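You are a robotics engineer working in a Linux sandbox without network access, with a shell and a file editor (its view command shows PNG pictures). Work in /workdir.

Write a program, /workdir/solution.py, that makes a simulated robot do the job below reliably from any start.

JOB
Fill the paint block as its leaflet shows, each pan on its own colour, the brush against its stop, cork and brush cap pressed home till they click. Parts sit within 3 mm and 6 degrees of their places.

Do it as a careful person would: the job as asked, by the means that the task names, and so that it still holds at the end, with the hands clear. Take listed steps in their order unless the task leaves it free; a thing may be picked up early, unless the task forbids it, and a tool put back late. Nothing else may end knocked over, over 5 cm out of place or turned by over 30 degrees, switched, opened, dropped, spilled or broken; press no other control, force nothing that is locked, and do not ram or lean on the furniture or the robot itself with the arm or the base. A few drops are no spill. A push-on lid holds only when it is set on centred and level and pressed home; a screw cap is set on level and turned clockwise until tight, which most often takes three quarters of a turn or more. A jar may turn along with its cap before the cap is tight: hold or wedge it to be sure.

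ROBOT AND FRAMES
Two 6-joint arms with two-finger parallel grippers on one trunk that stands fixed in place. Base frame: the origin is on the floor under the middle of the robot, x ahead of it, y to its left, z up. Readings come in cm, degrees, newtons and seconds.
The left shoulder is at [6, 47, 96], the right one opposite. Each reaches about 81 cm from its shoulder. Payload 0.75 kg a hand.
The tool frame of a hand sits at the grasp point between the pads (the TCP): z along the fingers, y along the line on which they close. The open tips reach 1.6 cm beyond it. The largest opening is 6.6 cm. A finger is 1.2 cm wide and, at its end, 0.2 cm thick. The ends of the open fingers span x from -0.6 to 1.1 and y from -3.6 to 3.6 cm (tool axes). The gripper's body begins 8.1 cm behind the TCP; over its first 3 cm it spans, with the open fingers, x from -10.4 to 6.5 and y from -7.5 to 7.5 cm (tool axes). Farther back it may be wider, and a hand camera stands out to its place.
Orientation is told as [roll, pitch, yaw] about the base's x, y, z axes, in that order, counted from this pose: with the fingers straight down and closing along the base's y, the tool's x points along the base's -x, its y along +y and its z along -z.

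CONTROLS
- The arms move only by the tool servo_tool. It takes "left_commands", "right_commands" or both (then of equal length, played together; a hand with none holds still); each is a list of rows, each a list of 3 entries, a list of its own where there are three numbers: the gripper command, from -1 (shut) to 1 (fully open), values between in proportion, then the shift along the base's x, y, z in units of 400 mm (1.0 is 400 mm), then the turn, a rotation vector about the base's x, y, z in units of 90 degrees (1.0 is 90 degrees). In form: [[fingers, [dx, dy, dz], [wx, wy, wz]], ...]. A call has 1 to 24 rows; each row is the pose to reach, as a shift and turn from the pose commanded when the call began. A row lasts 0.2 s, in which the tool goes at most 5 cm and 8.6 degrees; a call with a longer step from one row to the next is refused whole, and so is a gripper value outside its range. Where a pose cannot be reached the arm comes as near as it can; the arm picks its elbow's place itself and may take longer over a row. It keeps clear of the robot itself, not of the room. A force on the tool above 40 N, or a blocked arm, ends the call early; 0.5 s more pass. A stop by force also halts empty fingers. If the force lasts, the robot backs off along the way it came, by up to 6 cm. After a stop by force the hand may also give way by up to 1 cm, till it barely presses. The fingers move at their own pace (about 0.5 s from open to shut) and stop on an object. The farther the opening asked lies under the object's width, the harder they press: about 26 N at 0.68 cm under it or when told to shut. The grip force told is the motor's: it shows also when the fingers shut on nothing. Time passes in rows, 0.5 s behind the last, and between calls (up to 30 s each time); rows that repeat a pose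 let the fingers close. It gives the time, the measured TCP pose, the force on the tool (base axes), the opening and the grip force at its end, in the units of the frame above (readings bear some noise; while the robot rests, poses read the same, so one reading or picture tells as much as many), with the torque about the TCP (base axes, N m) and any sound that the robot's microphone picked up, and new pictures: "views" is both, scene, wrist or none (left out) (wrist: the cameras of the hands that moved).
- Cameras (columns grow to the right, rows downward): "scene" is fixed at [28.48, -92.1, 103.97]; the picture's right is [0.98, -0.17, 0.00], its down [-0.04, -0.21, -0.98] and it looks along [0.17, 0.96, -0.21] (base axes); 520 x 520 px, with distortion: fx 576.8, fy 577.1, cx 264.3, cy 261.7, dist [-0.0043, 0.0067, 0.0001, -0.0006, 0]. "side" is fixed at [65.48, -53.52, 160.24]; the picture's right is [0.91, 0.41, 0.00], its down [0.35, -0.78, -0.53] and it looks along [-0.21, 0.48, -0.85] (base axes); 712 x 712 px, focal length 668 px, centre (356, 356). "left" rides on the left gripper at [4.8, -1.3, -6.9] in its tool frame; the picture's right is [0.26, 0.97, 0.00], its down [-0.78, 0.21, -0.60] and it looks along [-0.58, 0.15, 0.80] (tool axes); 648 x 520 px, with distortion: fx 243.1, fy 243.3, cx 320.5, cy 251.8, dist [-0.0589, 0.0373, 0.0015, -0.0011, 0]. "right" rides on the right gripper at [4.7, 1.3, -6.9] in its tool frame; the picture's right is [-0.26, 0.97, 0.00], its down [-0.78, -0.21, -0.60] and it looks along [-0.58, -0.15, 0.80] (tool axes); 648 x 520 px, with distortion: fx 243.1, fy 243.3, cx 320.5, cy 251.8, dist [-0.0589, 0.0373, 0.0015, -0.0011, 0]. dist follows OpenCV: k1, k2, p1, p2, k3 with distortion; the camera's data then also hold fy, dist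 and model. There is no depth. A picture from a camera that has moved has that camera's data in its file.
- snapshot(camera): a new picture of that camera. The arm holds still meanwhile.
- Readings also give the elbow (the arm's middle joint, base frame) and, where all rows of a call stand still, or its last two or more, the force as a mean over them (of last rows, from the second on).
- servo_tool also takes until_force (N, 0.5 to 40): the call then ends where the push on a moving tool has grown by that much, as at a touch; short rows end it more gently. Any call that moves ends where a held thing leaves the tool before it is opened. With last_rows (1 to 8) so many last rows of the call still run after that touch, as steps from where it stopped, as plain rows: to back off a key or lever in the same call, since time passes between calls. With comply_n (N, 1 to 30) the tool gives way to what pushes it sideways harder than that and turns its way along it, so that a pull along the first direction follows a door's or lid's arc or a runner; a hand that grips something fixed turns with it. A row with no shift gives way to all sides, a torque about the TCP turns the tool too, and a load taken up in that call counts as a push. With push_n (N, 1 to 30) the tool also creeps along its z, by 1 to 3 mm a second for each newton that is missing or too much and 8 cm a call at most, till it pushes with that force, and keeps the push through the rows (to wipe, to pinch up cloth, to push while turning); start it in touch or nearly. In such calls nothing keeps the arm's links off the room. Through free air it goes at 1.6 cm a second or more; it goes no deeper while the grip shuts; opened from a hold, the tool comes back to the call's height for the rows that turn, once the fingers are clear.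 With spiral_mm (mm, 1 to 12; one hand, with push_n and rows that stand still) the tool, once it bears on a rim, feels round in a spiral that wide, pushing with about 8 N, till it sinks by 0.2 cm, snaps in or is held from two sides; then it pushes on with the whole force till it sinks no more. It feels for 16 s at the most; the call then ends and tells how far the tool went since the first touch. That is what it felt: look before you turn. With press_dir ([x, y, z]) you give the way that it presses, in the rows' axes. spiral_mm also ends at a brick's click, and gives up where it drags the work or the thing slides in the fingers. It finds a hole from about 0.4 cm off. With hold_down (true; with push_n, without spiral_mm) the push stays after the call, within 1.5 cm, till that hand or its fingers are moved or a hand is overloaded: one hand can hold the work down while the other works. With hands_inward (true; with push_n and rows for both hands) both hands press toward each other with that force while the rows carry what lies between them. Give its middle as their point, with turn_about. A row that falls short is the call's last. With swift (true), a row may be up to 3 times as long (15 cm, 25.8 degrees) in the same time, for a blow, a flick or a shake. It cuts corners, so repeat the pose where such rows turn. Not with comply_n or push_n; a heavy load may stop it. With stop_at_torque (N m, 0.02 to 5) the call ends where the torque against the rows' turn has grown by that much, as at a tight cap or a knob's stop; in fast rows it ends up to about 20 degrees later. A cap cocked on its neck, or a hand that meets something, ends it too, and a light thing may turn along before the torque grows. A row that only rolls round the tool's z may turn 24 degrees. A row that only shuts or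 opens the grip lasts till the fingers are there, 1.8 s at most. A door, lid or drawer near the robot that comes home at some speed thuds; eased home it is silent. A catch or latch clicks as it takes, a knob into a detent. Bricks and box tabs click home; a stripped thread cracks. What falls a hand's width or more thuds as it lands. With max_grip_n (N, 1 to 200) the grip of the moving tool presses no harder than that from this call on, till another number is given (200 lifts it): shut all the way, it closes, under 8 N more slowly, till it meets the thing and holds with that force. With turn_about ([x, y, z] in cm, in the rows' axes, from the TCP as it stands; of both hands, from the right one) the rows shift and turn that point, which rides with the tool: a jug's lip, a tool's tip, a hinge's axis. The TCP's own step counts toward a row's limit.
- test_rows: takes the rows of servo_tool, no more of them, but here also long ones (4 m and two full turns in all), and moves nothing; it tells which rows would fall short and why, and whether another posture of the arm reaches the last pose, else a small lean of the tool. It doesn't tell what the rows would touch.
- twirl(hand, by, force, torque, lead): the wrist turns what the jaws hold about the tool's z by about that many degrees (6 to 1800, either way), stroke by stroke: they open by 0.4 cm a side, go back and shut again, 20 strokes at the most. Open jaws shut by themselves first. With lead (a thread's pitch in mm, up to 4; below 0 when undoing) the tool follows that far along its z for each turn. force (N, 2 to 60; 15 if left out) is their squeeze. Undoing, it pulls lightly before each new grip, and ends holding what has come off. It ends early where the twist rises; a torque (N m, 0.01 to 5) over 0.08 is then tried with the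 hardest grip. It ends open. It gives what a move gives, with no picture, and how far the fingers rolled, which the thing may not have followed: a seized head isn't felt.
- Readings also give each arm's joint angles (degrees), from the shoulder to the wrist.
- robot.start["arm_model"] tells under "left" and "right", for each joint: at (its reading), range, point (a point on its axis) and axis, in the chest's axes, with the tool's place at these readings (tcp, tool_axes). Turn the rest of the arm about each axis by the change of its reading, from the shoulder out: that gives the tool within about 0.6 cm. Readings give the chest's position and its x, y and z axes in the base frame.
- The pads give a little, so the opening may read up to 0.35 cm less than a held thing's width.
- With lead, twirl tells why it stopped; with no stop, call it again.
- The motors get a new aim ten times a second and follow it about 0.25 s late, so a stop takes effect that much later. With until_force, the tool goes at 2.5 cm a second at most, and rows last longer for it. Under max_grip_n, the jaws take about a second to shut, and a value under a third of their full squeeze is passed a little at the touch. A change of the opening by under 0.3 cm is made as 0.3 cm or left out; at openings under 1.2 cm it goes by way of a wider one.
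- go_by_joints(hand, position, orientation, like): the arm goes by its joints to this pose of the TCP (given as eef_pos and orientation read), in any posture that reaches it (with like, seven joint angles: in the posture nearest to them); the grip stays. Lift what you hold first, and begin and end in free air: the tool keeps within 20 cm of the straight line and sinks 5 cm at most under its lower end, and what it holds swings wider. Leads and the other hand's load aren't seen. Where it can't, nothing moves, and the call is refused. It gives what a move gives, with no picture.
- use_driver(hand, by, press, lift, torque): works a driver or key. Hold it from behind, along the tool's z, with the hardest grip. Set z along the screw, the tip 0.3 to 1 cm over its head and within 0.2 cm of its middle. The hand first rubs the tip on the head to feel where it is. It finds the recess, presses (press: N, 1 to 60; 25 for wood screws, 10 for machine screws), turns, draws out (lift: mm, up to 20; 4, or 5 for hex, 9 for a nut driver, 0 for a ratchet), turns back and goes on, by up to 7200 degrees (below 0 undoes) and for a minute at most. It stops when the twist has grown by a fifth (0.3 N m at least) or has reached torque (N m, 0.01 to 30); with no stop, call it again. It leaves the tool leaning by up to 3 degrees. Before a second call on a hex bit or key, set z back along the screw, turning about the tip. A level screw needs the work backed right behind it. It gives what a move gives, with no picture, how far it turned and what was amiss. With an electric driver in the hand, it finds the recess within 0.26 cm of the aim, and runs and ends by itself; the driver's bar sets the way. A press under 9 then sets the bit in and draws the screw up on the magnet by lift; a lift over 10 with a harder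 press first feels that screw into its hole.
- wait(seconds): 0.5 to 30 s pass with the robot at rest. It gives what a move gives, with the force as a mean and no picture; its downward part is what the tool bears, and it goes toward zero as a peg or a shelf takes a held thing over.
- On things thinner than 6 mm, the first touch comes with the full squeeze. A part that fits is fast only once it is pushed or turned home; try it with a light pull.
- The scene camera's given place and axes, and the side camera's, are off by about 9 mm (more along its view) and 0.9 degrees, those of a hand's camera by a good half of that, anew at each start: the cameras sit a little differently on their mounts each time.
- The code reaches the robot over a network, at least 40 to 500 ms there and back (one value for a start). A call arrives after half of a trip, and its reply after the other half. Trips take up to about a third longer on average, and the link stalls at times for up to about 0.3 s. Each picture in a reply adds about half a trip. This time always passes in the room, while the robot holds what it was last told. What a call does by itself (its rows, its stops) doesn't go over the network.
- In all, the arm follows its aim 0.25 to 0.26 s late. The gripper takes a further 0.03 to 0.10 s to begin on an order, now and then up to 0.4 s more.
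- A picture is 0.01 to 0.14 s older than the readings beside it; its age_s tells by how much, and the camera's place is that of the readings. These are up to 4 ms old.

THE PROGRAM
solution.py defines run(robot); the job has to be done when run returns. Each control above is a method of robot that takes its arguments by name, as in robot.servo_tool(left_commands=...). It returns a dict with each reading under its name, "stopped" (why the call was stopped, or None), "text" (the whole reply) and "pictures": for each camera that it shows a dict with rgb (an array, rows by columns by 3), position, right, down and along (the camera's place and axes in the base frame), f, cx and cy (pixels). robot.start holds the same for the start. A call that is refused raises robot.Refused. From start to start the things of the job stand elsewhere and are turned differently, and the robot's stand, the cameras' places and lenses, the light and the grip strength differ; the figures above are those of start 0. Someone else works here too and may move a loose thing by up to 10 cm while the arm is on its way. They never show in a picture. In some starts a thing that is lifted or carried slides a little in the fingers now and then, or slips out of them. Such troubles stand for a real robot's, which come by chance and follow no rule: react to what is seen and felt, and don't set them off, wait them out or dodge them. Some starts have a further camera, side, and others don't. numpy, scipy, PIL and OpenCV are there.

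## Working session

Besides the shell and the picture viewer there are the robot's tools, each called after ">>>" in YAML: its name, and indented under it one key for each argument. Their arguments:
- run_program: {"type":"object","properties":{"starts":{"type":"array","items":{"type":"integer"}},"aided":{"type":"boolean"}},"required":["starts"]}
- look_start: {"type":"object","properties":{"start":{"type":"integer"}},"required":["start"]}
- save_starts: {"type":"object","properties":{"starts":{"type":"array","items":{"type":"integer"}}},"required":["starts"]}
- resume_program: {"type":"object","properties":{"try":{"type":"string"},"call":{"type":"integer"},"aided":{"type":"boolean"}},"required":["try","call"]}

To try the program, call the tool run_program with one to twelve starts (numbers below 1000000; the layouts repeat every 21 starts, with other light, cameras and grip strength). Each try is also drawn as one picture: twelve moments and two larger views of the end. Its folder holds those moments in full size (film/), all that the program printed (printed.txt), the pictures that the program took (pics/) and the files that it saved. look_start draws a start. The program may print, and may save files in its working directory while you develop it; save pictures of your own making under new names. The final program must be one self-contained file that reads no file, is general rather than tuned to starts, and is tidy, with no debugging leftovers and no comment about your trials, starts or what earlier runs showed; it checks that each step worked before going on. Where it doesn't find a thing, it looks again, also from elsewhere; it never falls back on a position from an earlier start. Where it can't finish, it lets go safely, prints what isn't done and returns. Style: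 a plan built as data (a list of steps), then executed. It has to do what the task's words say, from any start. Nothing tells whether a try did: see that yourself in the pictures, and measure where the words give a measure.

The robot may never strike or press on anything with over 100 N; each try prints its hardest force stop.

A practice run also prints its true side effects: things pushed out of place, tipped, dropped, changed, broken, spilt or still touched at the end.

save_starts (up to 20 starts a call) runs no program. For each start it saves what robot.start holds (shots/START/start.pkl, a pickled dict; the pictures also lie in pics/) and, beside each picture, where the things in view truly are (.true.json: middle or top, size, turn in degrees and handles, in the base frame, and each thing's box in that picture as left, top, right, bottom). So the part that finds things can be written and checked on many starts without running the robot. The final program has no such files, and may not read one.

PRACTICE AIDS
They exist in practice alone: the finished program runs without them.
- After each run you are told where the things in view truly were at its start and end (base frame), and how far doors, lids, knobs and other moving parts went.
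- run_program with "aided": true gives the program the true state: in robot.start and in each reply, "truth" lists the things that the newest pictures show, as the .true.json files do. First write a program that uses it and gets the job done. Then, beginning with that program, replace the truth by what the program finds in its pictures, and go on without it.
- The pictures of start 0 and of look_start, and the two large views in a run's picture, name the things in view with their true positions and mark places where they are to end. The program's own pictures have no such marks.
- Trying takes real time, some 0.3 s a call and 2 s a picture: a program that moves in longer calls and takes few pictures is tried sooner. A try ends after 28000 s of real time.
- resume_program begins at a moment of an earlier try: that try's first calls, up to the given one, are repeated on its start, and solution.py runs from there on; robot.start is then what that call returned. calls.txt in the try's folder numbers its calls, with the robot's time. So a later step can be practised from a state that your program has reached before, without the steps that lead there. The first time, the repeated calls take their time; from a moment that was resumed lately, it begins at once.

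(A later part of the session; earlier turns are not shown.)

```bash
cd /workdir && tail -n +13 runs/011_start19/printed.txt | cut -c1-200 | head -120
```

```text
0 C6 green t11.0 inhand 0.98 tilt 6/5.1 | pre [-0.41  0.25  0.44] 1.3 | slide [-0.08 -0.07 -0.41] 2.9 | level [ 0.2  -0.04 -0.68] 1.3
     => 75.7 0 seen 1.00 [ 0.06  0.04 -0.68] 0.3
1 C9 pink t25.0 inhand 0.94 tilt 9/9.0 | pre [-0.29  0.04  0.36] 1.9 | slide [-0.07 -0.01 -0.52] 2.9 | level [ 0.23 -0.04 -0.69] -0.3
     => 75.7 0 seen 0.99 [ 0.06  0.07 -0.7 ] 0.2
2 B brown t16 inhand 0.97 tilt 0/0.7 | pre [-0.01 -0.07  0.79] 0.6 | down [ 0.06 -0.02 -0.11] 1.9 | wiggle [ 0.17 -0.01 -0.5 ] 2.1
     => 75.7 0 seen 1.00 [-0.    0.08 -0.73] 0.3
3 C6 purple t30.0 inhand 0.88 tilt 6/6.2 | pre [-0.17  0.18  0.42] 0.8 | slide [-0.11 -0.05 -0.55] 3.5 | level [ 0.16 -0.05 -0.68] 1.1
     => 75.7 0 seen 0.99 [ 0.06  0.09 -0.71] 0.4
4 C9 green t24 inhand 0.97 tilt 9/8.7 | pre [-0.15  0.05  0.65] -2.7 | slide [ 0.11 -0.05  0.05] 4.6 | level [ 0.19 -0.05 -0.15] 4.1
     => 75.7 0 seen 1.00 [ 0.02  0.04 -0.68] 0.3
5 B pink t16.0 inhand 0.95 tilt 0/0.8 | pre [ 0.02 -0.03  0.31] 0.8 | down [ 0.01 -0.02 -0.18] 3.5 | wiggle [-0.15  0.04 -0.67] 5.2
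     => 75.7 0 seen 0.99 [-0.01  0.09 -0.7 ] 0.7
6 C6 brown t18.0 inhand 0.97 tilt 6/5.1 | pre [-0.25  0.12  0.2 ] 0.6 | slide [-0.02 -0.04 -0.22] 4.2 | level [ 0.2  -0.03 -0.67] 1.2
     => 75.7 0 seen 1.00 [ 0.07  0.07 -0.71] 0.2
7 C9 purple t31.0 inhand 0.86 tilt 9/9.1 | pre [-0.3   0.15  0.18] -3.0 | slide [ 0.08 -0.13 -0.02] 3.2 | level [ 0.2  -0.01 -0.67] -1.3
     => 75.7 0 seen 1.00 [ 0.04  0.08 -0.7 ] 0.3
8 B green t21 inhand 0.91 tilt 1/1.0 | pre [0.21 0.16 0.73] 2.1 | down [ 0.19 -0.07 -0.01] 1.5 | wiggle [ 0.53 -0.08  0.  ] 3.0
     => 76.2 27 seen 1.00 [ 0.42  0.4  -0.1 ] 27.4
     => 76.1 23 seen 1.00 [ 0.28  0.34 -0.19] 23.1
     => 76.0 12 seen 0.98 [ 0.1   0.17 -0.44] 13.2
9 C6 pink t20.0 inhand 1.00 tilt 6/5.9 | pre [-0.29  0.01  0.33] 1.4 | slide [-0.06  0.01 -0.45] 2.0 | level [ 0.12  0.01 -0.67] 0.3
     => 75.7 0 seen 1.00 [ 0.04  0.09 -0.73] 0.2
10 C9 brown t20.0 inhand 0.98 tilt 8/7.5 | pre [-0.23  0.02  0.59] 0.8 | slide [-0.04 -0.02 -0.3 ] 2.6 | level [ 0.22  0.03 -0.68] 0.0
     => 75.7 0 seen 1.00 [ 0.05  0.11 -0.73] 0.7
11 B purple t22.0 inhand 0.97 tilt 0/0.3 | pre [0.23 0.05 0.44] 0.7 | down [ 0.21 -0.09  0.21] 0.8 | wiggle [ 0.1  -0.   -0.39] 0.6
     => 75.7 0 seen 0.99 [ 0.02  0.1  -0.72] 0.6
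12 C6 green t21 inhand 1.00 tilt 6/5.3 | pre [-0.35  0.15  0.56] 1.6 | slide [-0.01 -0.1  -0.26] 3.5 | level [ 0.01 -0.1  -0.68] -2.9
     => 75.7 0 seen 1.00 [ 0.08  0.04 -0.7 ] 0.5
13 C9 pink t22.0 inhand 0.97 tilt 9/8.5 | pre [-0.31  0.04  0.37] 0.8 | slide [-0.08 -0.04 -0.42] 2.2 | level [ 0.26 -0.05 -0.7 ] -1.5
     => 75.7 0 seen 1.00 [ 0.08  0.07 -0.71] 0.6
14 B brown t13 inhand 0.98 tilt 2/1.7 | pre [0.02 0.06 0.7 ] 0.2 | down [ 0.03  0.12 -0.11] 1.4 | wiggle [-0.11  0.11 -0.63] 8.0
     => 75.7 0 seen 1.00 [-0.04  0.08 -0.71] 0.3
15 C6 purple t27.0 inhand 0.98 tilt 6/6.0 | pre [-0.28  0.02  0.14] 0.9 | slide [ 0.    0.01 -0.34] 3.2 | level [ 0.09 -0.   -0.67] 0.3
     => 75.7 0 seen 1.00 [ 0.04  0.09 -0.71] 0.2
16 C9 green t20 inhand 0.97 tilt 9/8.8 | pre [-0.04  0.01  0.77] 1.3 | slide [ 0.01  0.   -0.21] 2.1 | level [ 0.1  -0.05 -0.69] -1.5
     => 75.7 0 seen 1.00 [ 0.07  0.03 -0.7 ] 0.2
17 B pink t13.0 inhand 1.00 tilt 0/1.3 | pre [0.04 0.17 0.43] 0.0 | down [ 0.15  0.   -0.05] 5.7 | wiggle [-0.02 -0.08 -0.71] 8.6
     => 75.7 0 seen 1.00 [ 0.08  0.03 -0.72] 0.5
18 C6 brown t16.0 inhand 0.97 tilt 6/5.1 | pre [-0.26  0.11  0.26] 0.4 | slide [-0.12 -0.09 -0.53] 2.6 | level [ 0.15 -0.05 -0.66] 0.9
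     => 75.7 0 seen 1.00 [ 0.06  0.06 -0.71] 0.4
19 C9 purple t29.0 inhand 0.91 tilt 9/8.9 | pre [-0.22  0.06  0.47] 1.2 | slide [-0.05  0.02 -0.39] 2.8 | level [ 0.18  0.   -0.69] -1.2
     => 75.7 0 seen 1.00 [ 0.07  0.1  -0.72] 0.5
20 B green t20 inhand 1.00 tilt 1/0.7 | pre [0.31 0.05 0.78] 1.1 | down [0.13 0.17 0.  ] 2.4 | wiggle [ 0.18  0.18 -0.01] 6.9
     => 76.1 18 seen 0.97 [ 0.05  0.34 -0.31] 19.1
     => 76.0 15 seen 0.98 [ 0.04  0.23 -0.4 ] 15.8
     => 75.7 0 seen 1.00 [ 0.11  0.03 -0.74] 0.5
0 C4 dish t7.0 inhand 0.96 tilt 4/3.7 | pre [-0.29 -0.12  0.46] -1.4 | slide [ 0.01  0.01 -0.51] 1.1 | level [ 0.08 -0.02 -0.64] 1.0
     => 75.8 0 seen 0.99 [-0.04  0.05 -0.69] 0.2
1 C6 dish t9.0 inhand 0.93 tilt 6/6.2 | pre [-0.21  0.06  0.42] -1.6 | slide [-0.02 -0.1  -0.23] 2.7 | level [ 0.03 -0.08 -0.72] -0.2
     => 75.8 0 seen 1.00 [ 0.01  0.08 -0.7 ] 0.2
2 C4 dish t7.0 inhand 0.95 tilt 3/3.3 | pre [-0.28  0.03  0.22] 1.4 | slide [ 0.04 -0.1  -0.24] 1.4 | level [ 0.09 -0.02 -0.42] 2.2
     => 75.8 0 seen 1.00 [ 0.05  0.06 -0.71] 0.2
3 C6 dish t9.0 inhand 0.88 tilt 6/5.7 | pre [-0.39  0.15  0.04] 0.9 | slide [ 0.13  0.02 -0.11] 0.7 | level [ 0.17 -0.01 -0.39] 1.8
     => 75.8 0 seen 1.00 [-0.07  0.05 -0.71] 0.2
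4 C4 dish t7.0 inhand 0.96 tilt 4/3.6 | pre [-0.37  0.02  0.16] 0.6 | slide [ 0.06  0.03 -0.39] 0.4 | level [ 0.02 -0.03 -0.71] -1.3
     => 75.8 0 seen 0.99 [ 0.02  0.05 -0.69] 0.4
5 C6 dish t9.0 inhand 0.95 tilt 6/5.5 | pre [-0.41  0.01  0.29] 0.7 | slide [ 0.04 -0.02 -0.21] 2.1 | level [ 0.08 -0.02 -0.42] 0.9
     => 75.8 0 seen 0.99 [-0.05  0.08 -0.71] 0.3
0 C4 pot t17.0 inhand 0.18 tilt 11/2.8 | pre [-0.01 -0.08  1.36] 9.2 | slide [ 0.79 -0.02  1.33] 19.1 | level [ 0.9  -0.01  1.28] 21.0
     => 77.0 0 seen 0.95 [ 0.04 -0.05 -0.73] 0.4
1 C6 pot t20.0 inhand 0.89 tilt 6/5.9 | pre [ 0.35 -0.08  1.06] 0.7 | slide [ 0.02  0.05 -0.39] 0.4 | level [ 0.5   0.03 -0.74] 0.5
     => 77.0 0 seen 0.90 [-0.11  0.07 -0.77] 0.2
2 C4 pot t18.0 inhand 0.88 tilt 4/3.8 | pre [-0.24 -0.04  0.39] 1.0 | slide [-0.09 -0.03 -0.42] 1.0 | level [ 0.4   0.05 -0.74] 1.2
     => 77.0 0 seen 0.90 [-0.1   0.04 -0.76] 0.4
3 C6 pot t21.0 inhand 0.89 tilt 6/6.3 | pre [-0.33 -0.1   0.42] 1.6 | slide [-0.06  0.03 -0.42] 1.3 | level [ 0.56  0.06 -0.78] 0.8
     => 77.0 0 seen 0.91 [-0.07  0.06 -0.78] 0.3
4 C4 pot t20.0 inhand 0.96 tilt 4/3.7 | pre [-0.42 -0.18  0.07] 0.1 | slide [ 0.11  0.06 -0.33] 1.5 | level [ 0.61  0.06 -0.42] 3.8
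     => 77.1 5 seen 0.89 [-0.16  0.1  -0.62] 4.6
     => 77.0 0 seen 0.92 [ 0.02  0.09 -0.75] 0.2
5 C6 pot t23.0 inhand 0.87 tilt 6/5.7 | pre [-0.5  -0.18  0.07] 0.9 | slide [ 0.14  0.11 -0.21] 0.4 | level [ 0.81  0.06 -0.3 ] 1.4
     => 77.1 5 seen 0.96 [-0.18  0.11 -0.64] 4.8
     => 77.0 0 seen 0.99 [ 0.01 -0.01 -0.78] 0.1
```

```bash
cd /workdir && ls && wc -l src/*.py xcommon.py x*.py
```

```text
base.py
build.py
dev.py
e1.py
e10.py
e11.py
e2.py
e3.py
e4.py
e5.py
e6.py
e7.py
e8.py
e9.py
lib.py
mont.py
my
pics
runs
shots
solution.py
src
start0
v1.py
v2.py
v3.py
v4.py
v5.py
v6.py
v7.py
x1.py
x2.py
x3.py
x4.py
xcommon.py
   88 src/a_geometry.py
   15 src/b_kit.py
  235 src/c_vision.py
  171 src/d_arm.py
   72 src/e_sight.py
   68 xcommon.py
   36 x1.py
   19 x2.py
   44 x3.py
   65 x4.py
   68 xcommon.py
  881 total
```

```bash
cd /workdir && cat src/a_geometry.py src/b_kit.py src/c_vision.py
```

```text
import cv2
import numpy as np
from scipy.optimize import linear_sum_assignment
from scipy.spatial.transform import Rotation

inv = np.linalg.inv
norm = np.linalg.norm
UP = np.array([0.0, 0.0, 1.0])


# ---------------------------------------------------------------- geometry (cm, radians)

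def unit(v):
    return np.asarray(v, float) / np.maximum(norm(v, axis=-1, keepdims=True), 1e-12)


def turn(vector):
    return cv2.Rodrigues(np.asarray(vector, float))[0]


def turn_vector(rotation):
    return Rotation.from_matrix(rotation[:3, :3]).as_rotvec()


def frame(rotation=np.eye(3), origin=(0, 0, 0)):
    pose = np.eye(4)
    pose[:3, :3] = rotation
    pose[:3, 3] = origin
    return pose


def flat(x, y, z, yaw=0.0):
    return frame(turn(UP * yaw), (x, y, z))


def shifted(pose, shift):
    return frame(pose[:3, :3], pose[:3, 3] + shift)


def carry(pose, points):
    return np.asarray(points, float) @ pose[:3, :3].T + pose[:3, 3]


def nudged(pose, step):
    """The pose after a shift and a turn about its origin, both in the parent's axes."""
    return frame(turn(step[3:]) @ pose[:3, :3], pose[:3, 3] + step[:3])


def gap(pose, other):
    """The step that nudges `pose` onto `other`."""
    return np.r_[other[:3, 3] - pose[:3, 3], turn_vector(other[:3, :3] @ pose[:3, :3].T)]


def heading(vector):
    return np.arctan2(vector[1], vector[0])


def along(angle):
    return np.array([np.cos(angle), np.sin(angle), 0.0])


def wrap(angle):
    return (angle + np.pi) % (2 * np.pi) - np.pi


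def angle_between(a, b):
    return np.arccos(np.clip(unit(a) @ unit(b), -1, 1))


def swing(a, b):
    """The smallest rotation that takes direction a to direction b."""
    return turn(unit(np.cross(a, b)) * angle_between(a, b))


def ring(count):
    angles = np.arange(count) * 2 * np.pi / count
    return np.c_[np.cos(angles), np.sin(angles), np.zeros(count)]


def box_corners(low, high):
    return np.array([[x, y, z] for x in (low[0], high[0]) for y in (low[1], high[1])
                     for z in (low[2], high[2])], float)


def upright(matrix):
    """The rotation nearest to a matrix."""
    u, _, v = np.linalg.svd(matrix)
    return u @ v
# ---------------------------------------------------------------- the kit, as its leaflet shows it

TABLE = 74.0
BLOCK_HALF = np.array([10.0, 8.2])
BLOCK_HEIGHT = 1.6
WELL_DEPTH = 0.7
PAINT = {"red": (200, 55, 50), "orange": (240, 125, 50), "yellow": (245, 205, 60),
         "blue": (65, 95, 175), "purple": (125, 75, 150), "pink": (245, 150, 160),
         "black": (55, 52, 54), "brown": (125, 80, 55), "green": (75, 145, 65)}
# Wells in the block's frame, whose origin is the middle of its top: x, y, radius.
WELLS = {name: (1.6 - 4.4 * (i % 3), 5.6 - 4.4 * (i // 3), 1.45) for i, name in enumerate(PAINT)}
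WELLS.update(dish=(6.6, -1.6, 2.45), pot=(6.6, 5.0, 2.05))
WOOD = np.array([250.0, 205.0, 140.0])
CLOTH = np.array([160.0, 183.0, 200.0])
WHITE = np.array([245.0, 242.0, 235.0])
# ---------------------------------------------------------------- pictures and edge fitting

class View:
    """A picture with its lens, its camera's pose and a mask of what is hidden in it."""

    def __init__(self, data):
        self.rgb = np.asarray(data["rgb"], np.float32)
        self.smooth = cv2.GaussianBlur(self.rgb, (0, 0), 0.7)
        self.focal = np.array([data["f"], data.get("fy", data["f"])])
        self.centre = np.array([data["cx"], data["cy"]])
        self.dist = np.array(data.get("dist", np.zeros(5)), float)
        self.pose = frame(upright(np.array([data["right"], data["down"], data["along"]]).T), data["position"])
        self.hidden = np.zeros(self.rgb.shape[:2], np.uint8)

    def project(self, points):
        """Pixels of points given in the camera's frame."""
        xy = np.clip(points[..., :2] / np.maximum(points[..., 2:], 0.3), -2.5, 2.5)
        x, y = xy[..., 0], xy[..., 1]
        k1, k2, p1, p2, k3 = self.dist
        r2 = x * x + y * y
        radial = 1 + r2 * (k1 + r2 * (k2 + r2 * k3))
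        bent = np.stack([x * radial + 2 * p1 * x * y + p2 * (r2 + 2 * x * x),
                         y * radial + 2 * p2 * x * y + p1 * (r2 + 2 * y * y)], -1)
        return bent * self.focal + self.centre

    def pixels(self, world_points):
        return self.project(carry(inv(self.pose), world_points))

    def clear(self, pixels, mask=None):
        """Which pixels lie inside the picture and are not hidden."""
        height, width = self.hidden.shape
        u, v = np.rint(pixels[..., 0]).astype(int), np.rint(pixels[..., 1]).astype(int)
        inside = (u > 2) & (u < width - 3) & (v > 2) & (v < height - 3)
        hidden = self.hidden if mask is None else self.hidden | mask
        return inside & (hidden[np.clip(v, 0, height - 1), np.clip(u, 0, width - 1)] == 0)

    def cover(self, hulls, margin=3):
        """A mask of the convex bodies whose corners are given in the camera's frame."""
        mask = np.zeros_like(self.hidden)
        for points in hulls:
            if (points[:, 2] > 0.5).any():
                outline = cv2.convexHull(np.rint(self.project(points)).astype(np.int32))
                cv2.fillConvexPoly(mask, outline, 1)
        return cv2.dilate(mask, np.ones((2 * margin + 1,) * 2, np.uint8))

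    def from_above(self, low, high, height, step):
        """The plane at `height` as a map (rows along x, columns along y), and where it was seen."""
        x, y = np.meshgrid(np.arange(low[0], high[0], step), np.arange(low[1], high[1], step), indexing="ij")
        pixels = self.pixels(np.stack([x, y, np.full(x.shape, height)], -1))
        return sample(self.smooth, pixels), self.clear(pixels)


def sample(image, pixels):
    grid = pixels.astype(np.float32).reshape(len(pixels), -1, 2)
    values = cv2.remap(image, grid, None, cv2.INTER_LINEAR, borderMode=cv2.BORDER_REPLICATE)
    return values.reshape(pixels.shape[:-1] + image.shape[2:])


# An edge table has one row for each point on a body's outline: the point, the outline's direction,
# a direction across it, and the way the colour changes going across (zeros where any change will do).

def edges(points, tangents, across, change):
    return np.hstack([np.broadcast_to(part, np.shape(points))
                      for part in (points, tangents, across, unit(change))])


def circle_edges(centre, radius, change, count=32, across=None):
    out = ring(count)
    return edges(centre + radius * out, np.cross(UP, out), out if across is None else across, change)


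def line_edges(start, end, across, change, count):
    share = (np.arange(count)[:, None] + 0.5) / count
    start, end = np.asarray(start, float), np.asarray(end, float)
    return edges(start + (end - start) * share, unit(end - start), across, change)


def drawn(view, pose, table):
    """Where an edge table falls in the picture: pixels and normals."""
    points = carry(pose, table[:, :3])
    pixels = view.project(points)
    tangents = unit(view.project(points + 0.01 * table[:, 3:6] @ pose[:3, :3].T) - pixels)
    across = view.project(points + 0.01 * table[:, 6:9] @ pose[:3, :3].T) - pixels
    normals = np.c_[-tangents[:, 1], tangents[:, 0]]
    return pixels, normals * np.where((normals * across).sum(1) < 0, -1, 1)[:, None]


def strength(slopes, change):
    """How well colour slopes (..., point, rgb) agree with the expected changes."""
    return np.where(change.any(1), (slopes * change).sum(-1), norm(slopes, axis=-1))


def find_edges(view, pixels, normals, change, reach):
    """The offset along each normal of the best edge within reach, and whether there is one."""
    offsets = np.arange(-reach - 1, reach + 1.01, 0.5)
    profile = sample(view.smooth, pixels + normals * offsets[:, None, None])
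    slope = strength(profile[2:] - profile[:-2], change)
    middle = offsets[2:-2, None]
    peaks = (slope[1:-1] >= slope[:-2]) & (slope[1:-1] > slope[2:]) & (slope[1:-1] > 6)
    merit = peaks * np.minimum(slope[1:-1], 40) * np.exp(-(middle / reach) ** 2)
    best, each = merit.argmax(0), np.arange(len(pixels))
    before, peak, after = slope[best, each], slope[best + 1, each], slope[best + 2, each]
    between = 0.25 * (before - after) / np.minimum(before - 2 * peak + after, -1e-6)
    return middle[best, 0] + np.clip(between, -0.5, 0.5), peaks[best, each]


def best_of(view, poses, table, mask=None, blur=1.5):
    """The pose (camera's frame) among `poses` at which the picture shows the edges best."""
    image = cv2.GaussianBlur(view.rgb, (0, 0), blur)
    normals = drawn(view, poses[len(poses) // 2], table)[1]
    pixels = view.project(table[:, :3] @ poses[:, :3, :3].transpose(0, 2, 1) + poses[:, None, :3, 3])
    slopes = sample(image, pixels + blur * normals) - sample(image, pixels - blur * normals)
    merit = np.clip(strength(slopes, table[:, 9:]), -15, 45) - 5
    return poses[(merit * view.clear(pixels, mask)).sum(1).argmax()]


class Fit:
    """A body's pose in a camera's frame, fitted to the edges of a picture.

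    `outline` gives the edge table for an eye at a point of the body's frame. `spread` has a column
    for each way in which the body may lie off `expected`, as long as its usual amount.
    """

    def __init__(self, view, outline, expected, spread, reaches, start=None, mask=None):
        self.pose = expected if start is None else start
        self.share, self.count, self.covariance = 0.0, 0, spread @ spread.T
        amounts = np.linalg.lstsq(spread, gap(expected, self.pose), rcond=None)[0]
        for reach in reaches:
            table = outline(inv(self.pose)[:3, 3])
            pixels, normals = drawn(view, self.pose, table)
            shown = view.clear(pixels, mask)
            if shown.sum() < 10:
                self.share, self.count = 0.0, 0
                return
            table, pixels, normals = table[shown], pixels[shown], normals[shown]
            offsets, found = find_edges(view, pixels, normals, table[:, 9:], reach)
            marks = pixels + normals * offsets[:, None]

            def misses(a):
                pose = nudged(expected, spread @ a)
                return ((view.project(carry(pose, table[:, :3])) - marks) * normals).sum(1)

            for _ in range(3):
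                miss = misses(amounts)
                slopes = np.array([(misses(amounts + 0.01 * e) - miss) / 0.01 for e in np.eye(len(amounts))])
                noise = 0.2 * reach
                weights = found / (noise ** 2 + miss ** 2) / 2
                normal = (slopes * weights) @ slopes.T + np.eye(len(amounts))
                amounts = amounts - np.linalg.solve(normal, (slopes * weights) @ miss + amounts)
            self.pose = nudged(expected, spread @ amounts)
            self.count = int((found & (abs(misses(amounts)) < 0.8)).sum())
            self.share = self.count / len(table)
            self.covariance = spread @ inv(normal) @ spread.T


def spread_of(axes, shifts, turns):
    """Freedom to shift along and turn about the columns of `axes` (cm and degrees)."""
    spread = np.zeros((6, 6))
    spread[:3, :3] = axes * shifts
    spread[3:, 3:] = axes * np.radians(turns)
    return spread


def swept(pose, axes, reaches, steps):
    """The pose shifted over a grid along the columns of `axes`."""
    lines = [np.arange(-np.ceil(r / s), np.ceil(r / s) + 1) * s for r, s in zip(reaches, steps)]
    shifts = np.stack(np.meshgrid(*lines), -1).reshape(-1, len(lines)) @ axes.T
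    poses = np.tile(pose, (len(shifts), 1, 1))
    poses[:, :3, 3] += shifts
    return poses


# ---------------------------------------------------------------- outlines

BRIGHTER = np.ones(3)
ANY = np.zeros(3)


def finger_corners(opening):
    """For each finger: a point up its back, the two corners of its tip, a point up its far edge."""
    corners = np.array([[1.26, 1.12, -0.84], [0.76, 0.06, 1.66], [-0.24, 0.01, 1.56], [-1.62, 0.38, -2.44]])
    return [(corners + (0, opening / 2, 0)) * (1, side, 1) for side in (-1, 1)]


def finger_outline(opening):
    table = []
    for side, (back, near, far, edge) in zip((-1, 1), finger_corners(opening)):
        table += [line_edges(back, near + 0.08 * (back - near), (1, 0, 1), BRIGHTER, 20),
                  line_edges(near + 0.15 * (far - near), far + 0.15 * (near - far), (0, -side, 1), BRIGHTER, 10),
                  line_edges(far + 0.05 * (edge - far), edge, (-1, -side, 0), BRIGHTER, 20)]
    return np.vstack(table)


def block_outline(eye, filled=()):
    corners = np.array([[-1, -1, 0], [1, -1, 0], [1, 1, 0], [-1, 1, 0]]) * np.r_[BLOCK_HALF, 0]
    table = [line_edges(a, b, np.cross(b - a, UP), (-1, -0.3, 0.2), 40)
             for a, b in zip(corners, np.roll(corners, -1, 0))]
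    for name, (x, y, radius) in WELLS.items():
        if name in filled:
            continue
        centre = np.array([x, y, 0])
        rim = circle_edges(centre, radius - 0.015, BRIGHTER, int(20 * radius))
        table.append(rim[((eye - rim[:, :3]) * rim[:, 6:9]).sum(1) < 0])
        if name in PAINT:
            disc = circle_edges(centre - 0.68 * UP, 0.97, 0.75 * WOOD - PAINT[name], 16)
            exits = disc[:, :3] + (eye - disc[:, :3]) * 0.68 / (eye[2] + 0.68)
            table.append(disc[norm(exits - centre, axis=1) < radius - 0.2])
    return np.vstack(table)


def facing(table, eye, least):
    """The rows of a ring of edges where the wall faces the eye (or, for `least` below 0, away from it)."""
    lean = (unit(table[:, :3] * (1, 1, 0)) * unit(eye - table[:, :3])).sum(1)
    return table[lean > least] if least > 0 else table[lean < -least]


def round_outline(name, eye, sunk=0.0):
    """The edges of a round part, in a frame at the middle of its foot."""
    if name in PAINT:
        paint = WHITE - PAINT[name]
        table = [circle_edges(1.6 * UP, 1.265, paint, 40),
                 facing(circle_edges(1.6 * UP, 1.405, (-0.5, -0.5, -0.6), 32), eye, -0.05),
                 facing(circle_edges(1.42 * UP, 1.4, paint, 32, UP), eye, 0.25)]
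        if not sunk:
            table.append(facing(circle_edges(0.75 * UP, 1.4, -paint, 48, UP), eye, 0.25))
    elif name == "dish":
        table = [circle_edges(1.8 * UP, 2.09, BRIGHTER, 48), circle_edges(1.8 * UP, 2.4, -BRIGHTER, 48)]
    elif name == "pot":
        table = [circle_edges(4.2 * UP, 1.7, BRIGHTER, 64),
                 facing(circle_edges(4.2 * UP, 2.0, ANY, 24), eye, -0.05)]
    else:
        table = [facing(circle_edges(2.2 * UP, 1.99, ANY, 64), eye, -0.02),
                 facing(circle_edges(2.2 * UP, 1.99, -BRIGHTER, 32), eye, 0.2),
                 facing(circle_edges(1.1 * UP, 1.99, ANY, 48, UP), eye, 0.2)]
    return np.vstack(table)
```

```bash
cd /workdir && cat src/d_arm.py src/e_sight.py
```

```text
# ---------------------------------------------------------------- the arms

JOINTS = [0, 1, 3, 4, 5, 6]
FINGERS_DOWN = np.diag([-1.0, 1.0, -1.0])
PLAY = np.radians([0.15, 0.85, 0.5, 0.3, 0.4, 0.3])     # half of each joint's friction band
SAG = np.radians([0.0, -0.15, -1.2, 0.0, 0.0, 0.0])     # where the middle of that band usually lies
REACH = 59.6                                            # from the shoulder to the wrist
WRIST = np.array([0.0, 0.0, -20.0])                     # in the tool's frame
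OPEN = 6.6


class Trouble(Exception):
    """A step did not come out as meant."""


class Chain:
    """An arm's kinematics as its motors read them."""

    def __init__(self, start, side):
        model = start["arm_model"][side]
        chest = frame(np.array(start["chest axes"]).T, start["chest position"])
        self.home = np.radians(model["at"])[JOINTS]
        self.range = np.radians(model["range"])[JOINTS]
        self.points = carry(chest, model["point"])[JOINTS]
        self.axes = unit(np.array(model["axis"])[JOINTS] @ chest[:3, :3].T)
        self.tool = chest @ frame(upright(np.array(model["tool_axes"]).T), model["tcp"])
        self.shoulder = self.points[1]

    def links(self, joints):
        links = [np.eye(4)]
        for axis, point, angle in zip(self.axes, self.points, joints - self.home):
            rotation = turn(axis * angle)
            links.append(links[-1] @ frame(rotation, point - rotation @ point))
        return np.array(links)

    def pose(self, joints):
        return self.links(joints)[-1] @ self.tool

    def solve(self, pose, joints):
        """The joint angles near `joints` that give this pose, or None."""
        for _ in range(40):
            links = self.links(joints)
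            tool = links[-1] @ self.tool
            axes = np.einsum("nij,nj->ni", links[:-1, :3, :3], self.axes)
            points = np.einsum("nij,nj->ni", links[:-1, :3, :3], self.points) + links[:-1, :3, 3]
            jacobian = np.hstack([np.cross(axes, tool[:3, 3] - points), axes]).T
            step = np.linalg.lstsq(jacobian, gap(tool, pose), rcond=None)[0]
            joints = joints + step * min(1.0, 0.3 / max(abs(step).max(), 1e-9))
            if abs(step).max() < 1e-4:
                return joints
        return None

    def posture(self, pose):
        """The elbow-up joint angles for a pose, or None."""
        bearing = heading(carry(pose, WRIST) - self.shoulder)
        roll = wrap(bearing + np.pi / 2 - heading(pose[:3, 1]))
        joints = self.solve(pose, np.array([bearing, 0.8, 1.0, 0.0, 1.1, roll]))
        return None if joints is None else wrap(joints)

    def allows(self, joints):
        margin = np.radians([5, 0.5, 5, 5, 5, 5])
        return (joints is not None and joints[4] > 0.2
                and ((self.range[:, 0] + margin < joints) & (joints < self.range[:, 1] - margin)).all())


class Arm:
    """One arm. Its poses are true ones: readings corrected by what its camera has shown."""

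    def __init__(self, robot, side):
        self.robot, self.side = robot, side
        self.chain = Chain(robot.start, side)
        self.errors = np.zeros(18)                      # of the joints, at the tool, at the shoulder
        self.joints = self.chain.home
        self.aim = self.chain.home
        self.sag = SAG.copy()
        self.width = OPEN
        self.reply = robot.start
        self.drawn_mount = inv(self.chain.tool) @ View(robot.start["pictures"][side]).pose
        self.mount = self.drawn_mount

    def reading(self, name):
        return self.reply[f"{self.side}_{name}"]

    def footing(self, errors):
        shoulder = frame(origin=self.chain.shoulder)
        return nudged(shoulder, errors[12:]) @ inv(shoulder)

    def pose_at(self, joints, errors=None):
        errors = self.errors if errors is None else errors
        return self.footing(errors) @ self.chain.pose(joints + errors[:6]) @ nudged(np.eye(4), errors[6:12])

    @property
    def pose(self):
        return self.pose_at(self.joints)

    def joints_for(self, pose, near=None):
        """Readings at which the tool truly has this pose, or None."""
        bare = inv(self.footing(self.errors)) @ pose @ inv(nudged(np.eye(4), self.errors[6:12]))
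        if norm(carry(bare, WRIST) - self.chain.shoulder) > REACH + 0.7:
            return None
        joints = self.chain.posture(bare) if near is None else self.chain.solve(bare, near + self.errors[:6])
        return joints - self.errors[:6] if self.chain.allows(joints) else None

    def stretch(self, poses):
        """How far the wrist is from the shoulder at these poses."""
        wrist = inv(nudged(np.eye(4), self.errors[6:12])) @ np.r_[WRIST, 1]
        return norm((poses @ wrist)[..., :3] - self.chain.shoulder - self.errors[12:15], axis=-1)

    def line(self, goal, step=2.5):
        """Joint angles along a straight line to the goal."""
        start, path = self.pose, [self.joints]
        whole = gap(start, goal)
        count = int(np.ceil(max(norm(whole[:3]) / step, norm(whole[3:]) / (0.04 * step), 1)))
        for k in range(1, count + 1):
            path.append(self.joints_for(nudged(start, whole * k / count), path[-1]))
            if path[-1] is None:
                raise Trouble(f"the {self.side} arm can't reach there")
        return path[1:]

    def rows(self, path):
        """Aims that lead each joint by its friction, so that the arm itself keeps to the path."""
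        aims, joints, lead = [self.aim], self.joints, self.aim - self.joints
        for goal in path:
            moves = abs(goal - joints) > np.radians(0.05)
            lead = np.where(moves, self.sag + PLAY * np.sign(goal - joints), lead)
            joints = np.where(moves, goal, joints)
            last, step = aims[-1], joints + lead - aims[-1]
            way = gap(self.chain.pose(last), self.chain.pose(last + step))
            count = int(np.ceil(max(norm(way[:3]) / 4.6, norm(way[3:]) / 0.135, 1e-3)))
            aims += [last + step * k / count for k in range(1, count + 1)]
        return aims[1:]

    def follow(self, path, rest=1, **options):
        """Runs along joint angles; tells whether the whole way was gone."""
        start, aims = self.joints, self.rows(path)
        aims += aims[-1:] * rest
        views = options.pop("views", "none")
        for first in range(0, len(aims), 24):
            batch, origin = aims[first:first + 24], self.chain.pose(self.aim)
            steps = [gap(origin, self.chain.pose(aim)) for aim in batch]
            commands = [[self.width / OPEN * 2 - 1, list(s[:3] / 40), list(s[3:] / (np.pi / 2))] for s in steps]
            self.note(self.robot.servo_tool(**{f"{self.side}_commands": commands}, **options,
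                                            views=views if first + 24 >= len(aims) else "none"))
            if self.reply["stopped"]:
                self.aim = self.joints + self.sag
                return False
            self.aim = batch[-1]
        self.learn(path[-1] - ([start] + list(path))[max(len(path) - 3, 0)])
        return True

    def note(self, reply):
        self.reply = reply
        rotation = Rotation.from_euler("xyz", self.reading("orientation"), degrees=True).as_matrix()
        rough = np.radians(self.reading("joint angles"))[JOINTS]
        fine = self.chain.solve(frame(rotation @ FINGERS_DOWN, self.reading("eef_pos")), rough)
        self.joints = rough if fine is None else fine

    def learn(self, meant):
        """Follows the middle of each joint's friction band, which shifts with posture and load."""
        lead = self.aim - self.joints
        trust = np.clip(abs(meant) / np.radians(1.5), 0.0, 0.5)
        self.sag = self.sag + trust * (lead - PLAY * np.sign(meant) - self.sag)
        self.sag += 0.7 * (np.clip(self.sag, lead - PLAY, lead + PLAY) - self.sag)

    def move(self, goal, step=2.5, **options):
        return self.follow(self.line(goal, step), **options)

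    def grip(self, width, **options):
        self.width = width
        self.follow([self.joints], rest=3, **options)
        return self.reading("grip_width")
# ---------------------------------------------------------------- seeing with the hands' cameras

ERROR_SPREAD = np.r_[np.radians([1.5, 0.5, 0.5, 4, 1, 1.5]), [0.3] * 3, np.radians([0.8] * 3),
                     [0.25] * 3, np.radians([0.3] * 3)]


def find_mount(arm, view):
    """Fits the place of the hand's camera to the fingers' outline."""
    expected, table = inv(arm.drawn_mount), finger_outline(arm.reading("grip_width"))
    start = best_of(view, swept(expected, np.eye(3), [1.5, 1.5, 2.2], [0.12, 0.12, 0.25]), table)
    fit = Fit(view, lambda eye: table, expected, spread_of(np.eye(3), [0.5, 0.5, 0.7], [0.3] * 3),
              [5, 3, 2, 2], start)
    return inv(fit.pose), fit.share


def hand_view(arm):
    """The picture that came with the arm's last reply, set at its true pose, with the fingers masked."""
    view = View(arm.reply["pictures"][arm.side])
    joints = arm.chain.solve(view.pose @ inv(arm.drawn_mount), arm.joints)
    view.joints = arm.joints if joints is None else joints
    view.pose = arm.pose_at(view.joints) @ arm.mount
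    for corners in finger_corners(arm.reading("grip_width")):
        back, near, far, edge = view.project(carry(inv(arm.mount), corners))
        polygon = np.array([near + unit(back - near) * 900, near, far, far + unit(edge - far) * 900])
        cv2.fillPoly(view.hidden, [np.rint(polygon).astype(np.int32)], 1)
    view.hidden = cv2.dilate(view.hidden, np.ones((7, 7), np.uint8))
    return view


class Survey:
    """A Kalman filter over both arms' errors and the block's place (x, y, yaw)."""

    def __init__(self, arms, place):
        self.arms, self.place = arms, np.array(place, float)
        self.covariance = np.diag(np.r_[np.tile(ERROR_SPREAD, len(arms)), 3, 3, 0.2] ** 2)

    @property
    def block(self):
        return block_at(self.place)

    def loosen(self, cm):
        """The block may have been shifted by about this much."""
        self.covariance[-3:, -3:] += np.diag([cm, cm, cm / 8]) ** 2

    def update(self, arm, view, fit):
        first = 18 * self.arms.index(arm)
        used = np.r_[first:first + 18, -3:0]
        prior = np.concatenate([a.errors for a in self.arms] + [self.place])
        noise = fit.covariance + np.diag([0.01] * 3 + [0.001] * 3) ** 2

        def miss(state):
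            camera = arm.pose_at(view.joints, state[first:first + 18]) @ arm.mount
            return gap(fit.pose, inv(camera) @ block_at(state[-3:]))

        state = prior
        for _ in range(3):
            now, slopes = miss(state), np.zeros((6, len(state)))
            slopes[:, used] = np.array([(miss(state + 1e-4 * e) - now) / 1e-4 for e in np.eye(len(state))[used]]).T
            surprise = -now - slopes @ (prior - state)
            weight = inv(slopes @ self.covariance @ slopes.T + noise)
            gain = self.covariance @ slopes.T @ weight
            state = prior + gain @ surprise
        self.covariance = self.covariance - gain @ slopes @ self.covariance
        for each, errors in zip(self.arms, state[:-3].reshape(-1, 18)):
            each.errors = errors
        self.place = state[-3:]
        view.pose = arm.pose_at(view.joints) @ arm.mount
        return surprise @ weight @ surprise


def block_at(place):
    return flat(place[0], place[1], TABLE + BLOCK_HEIGHT, place[2])
```

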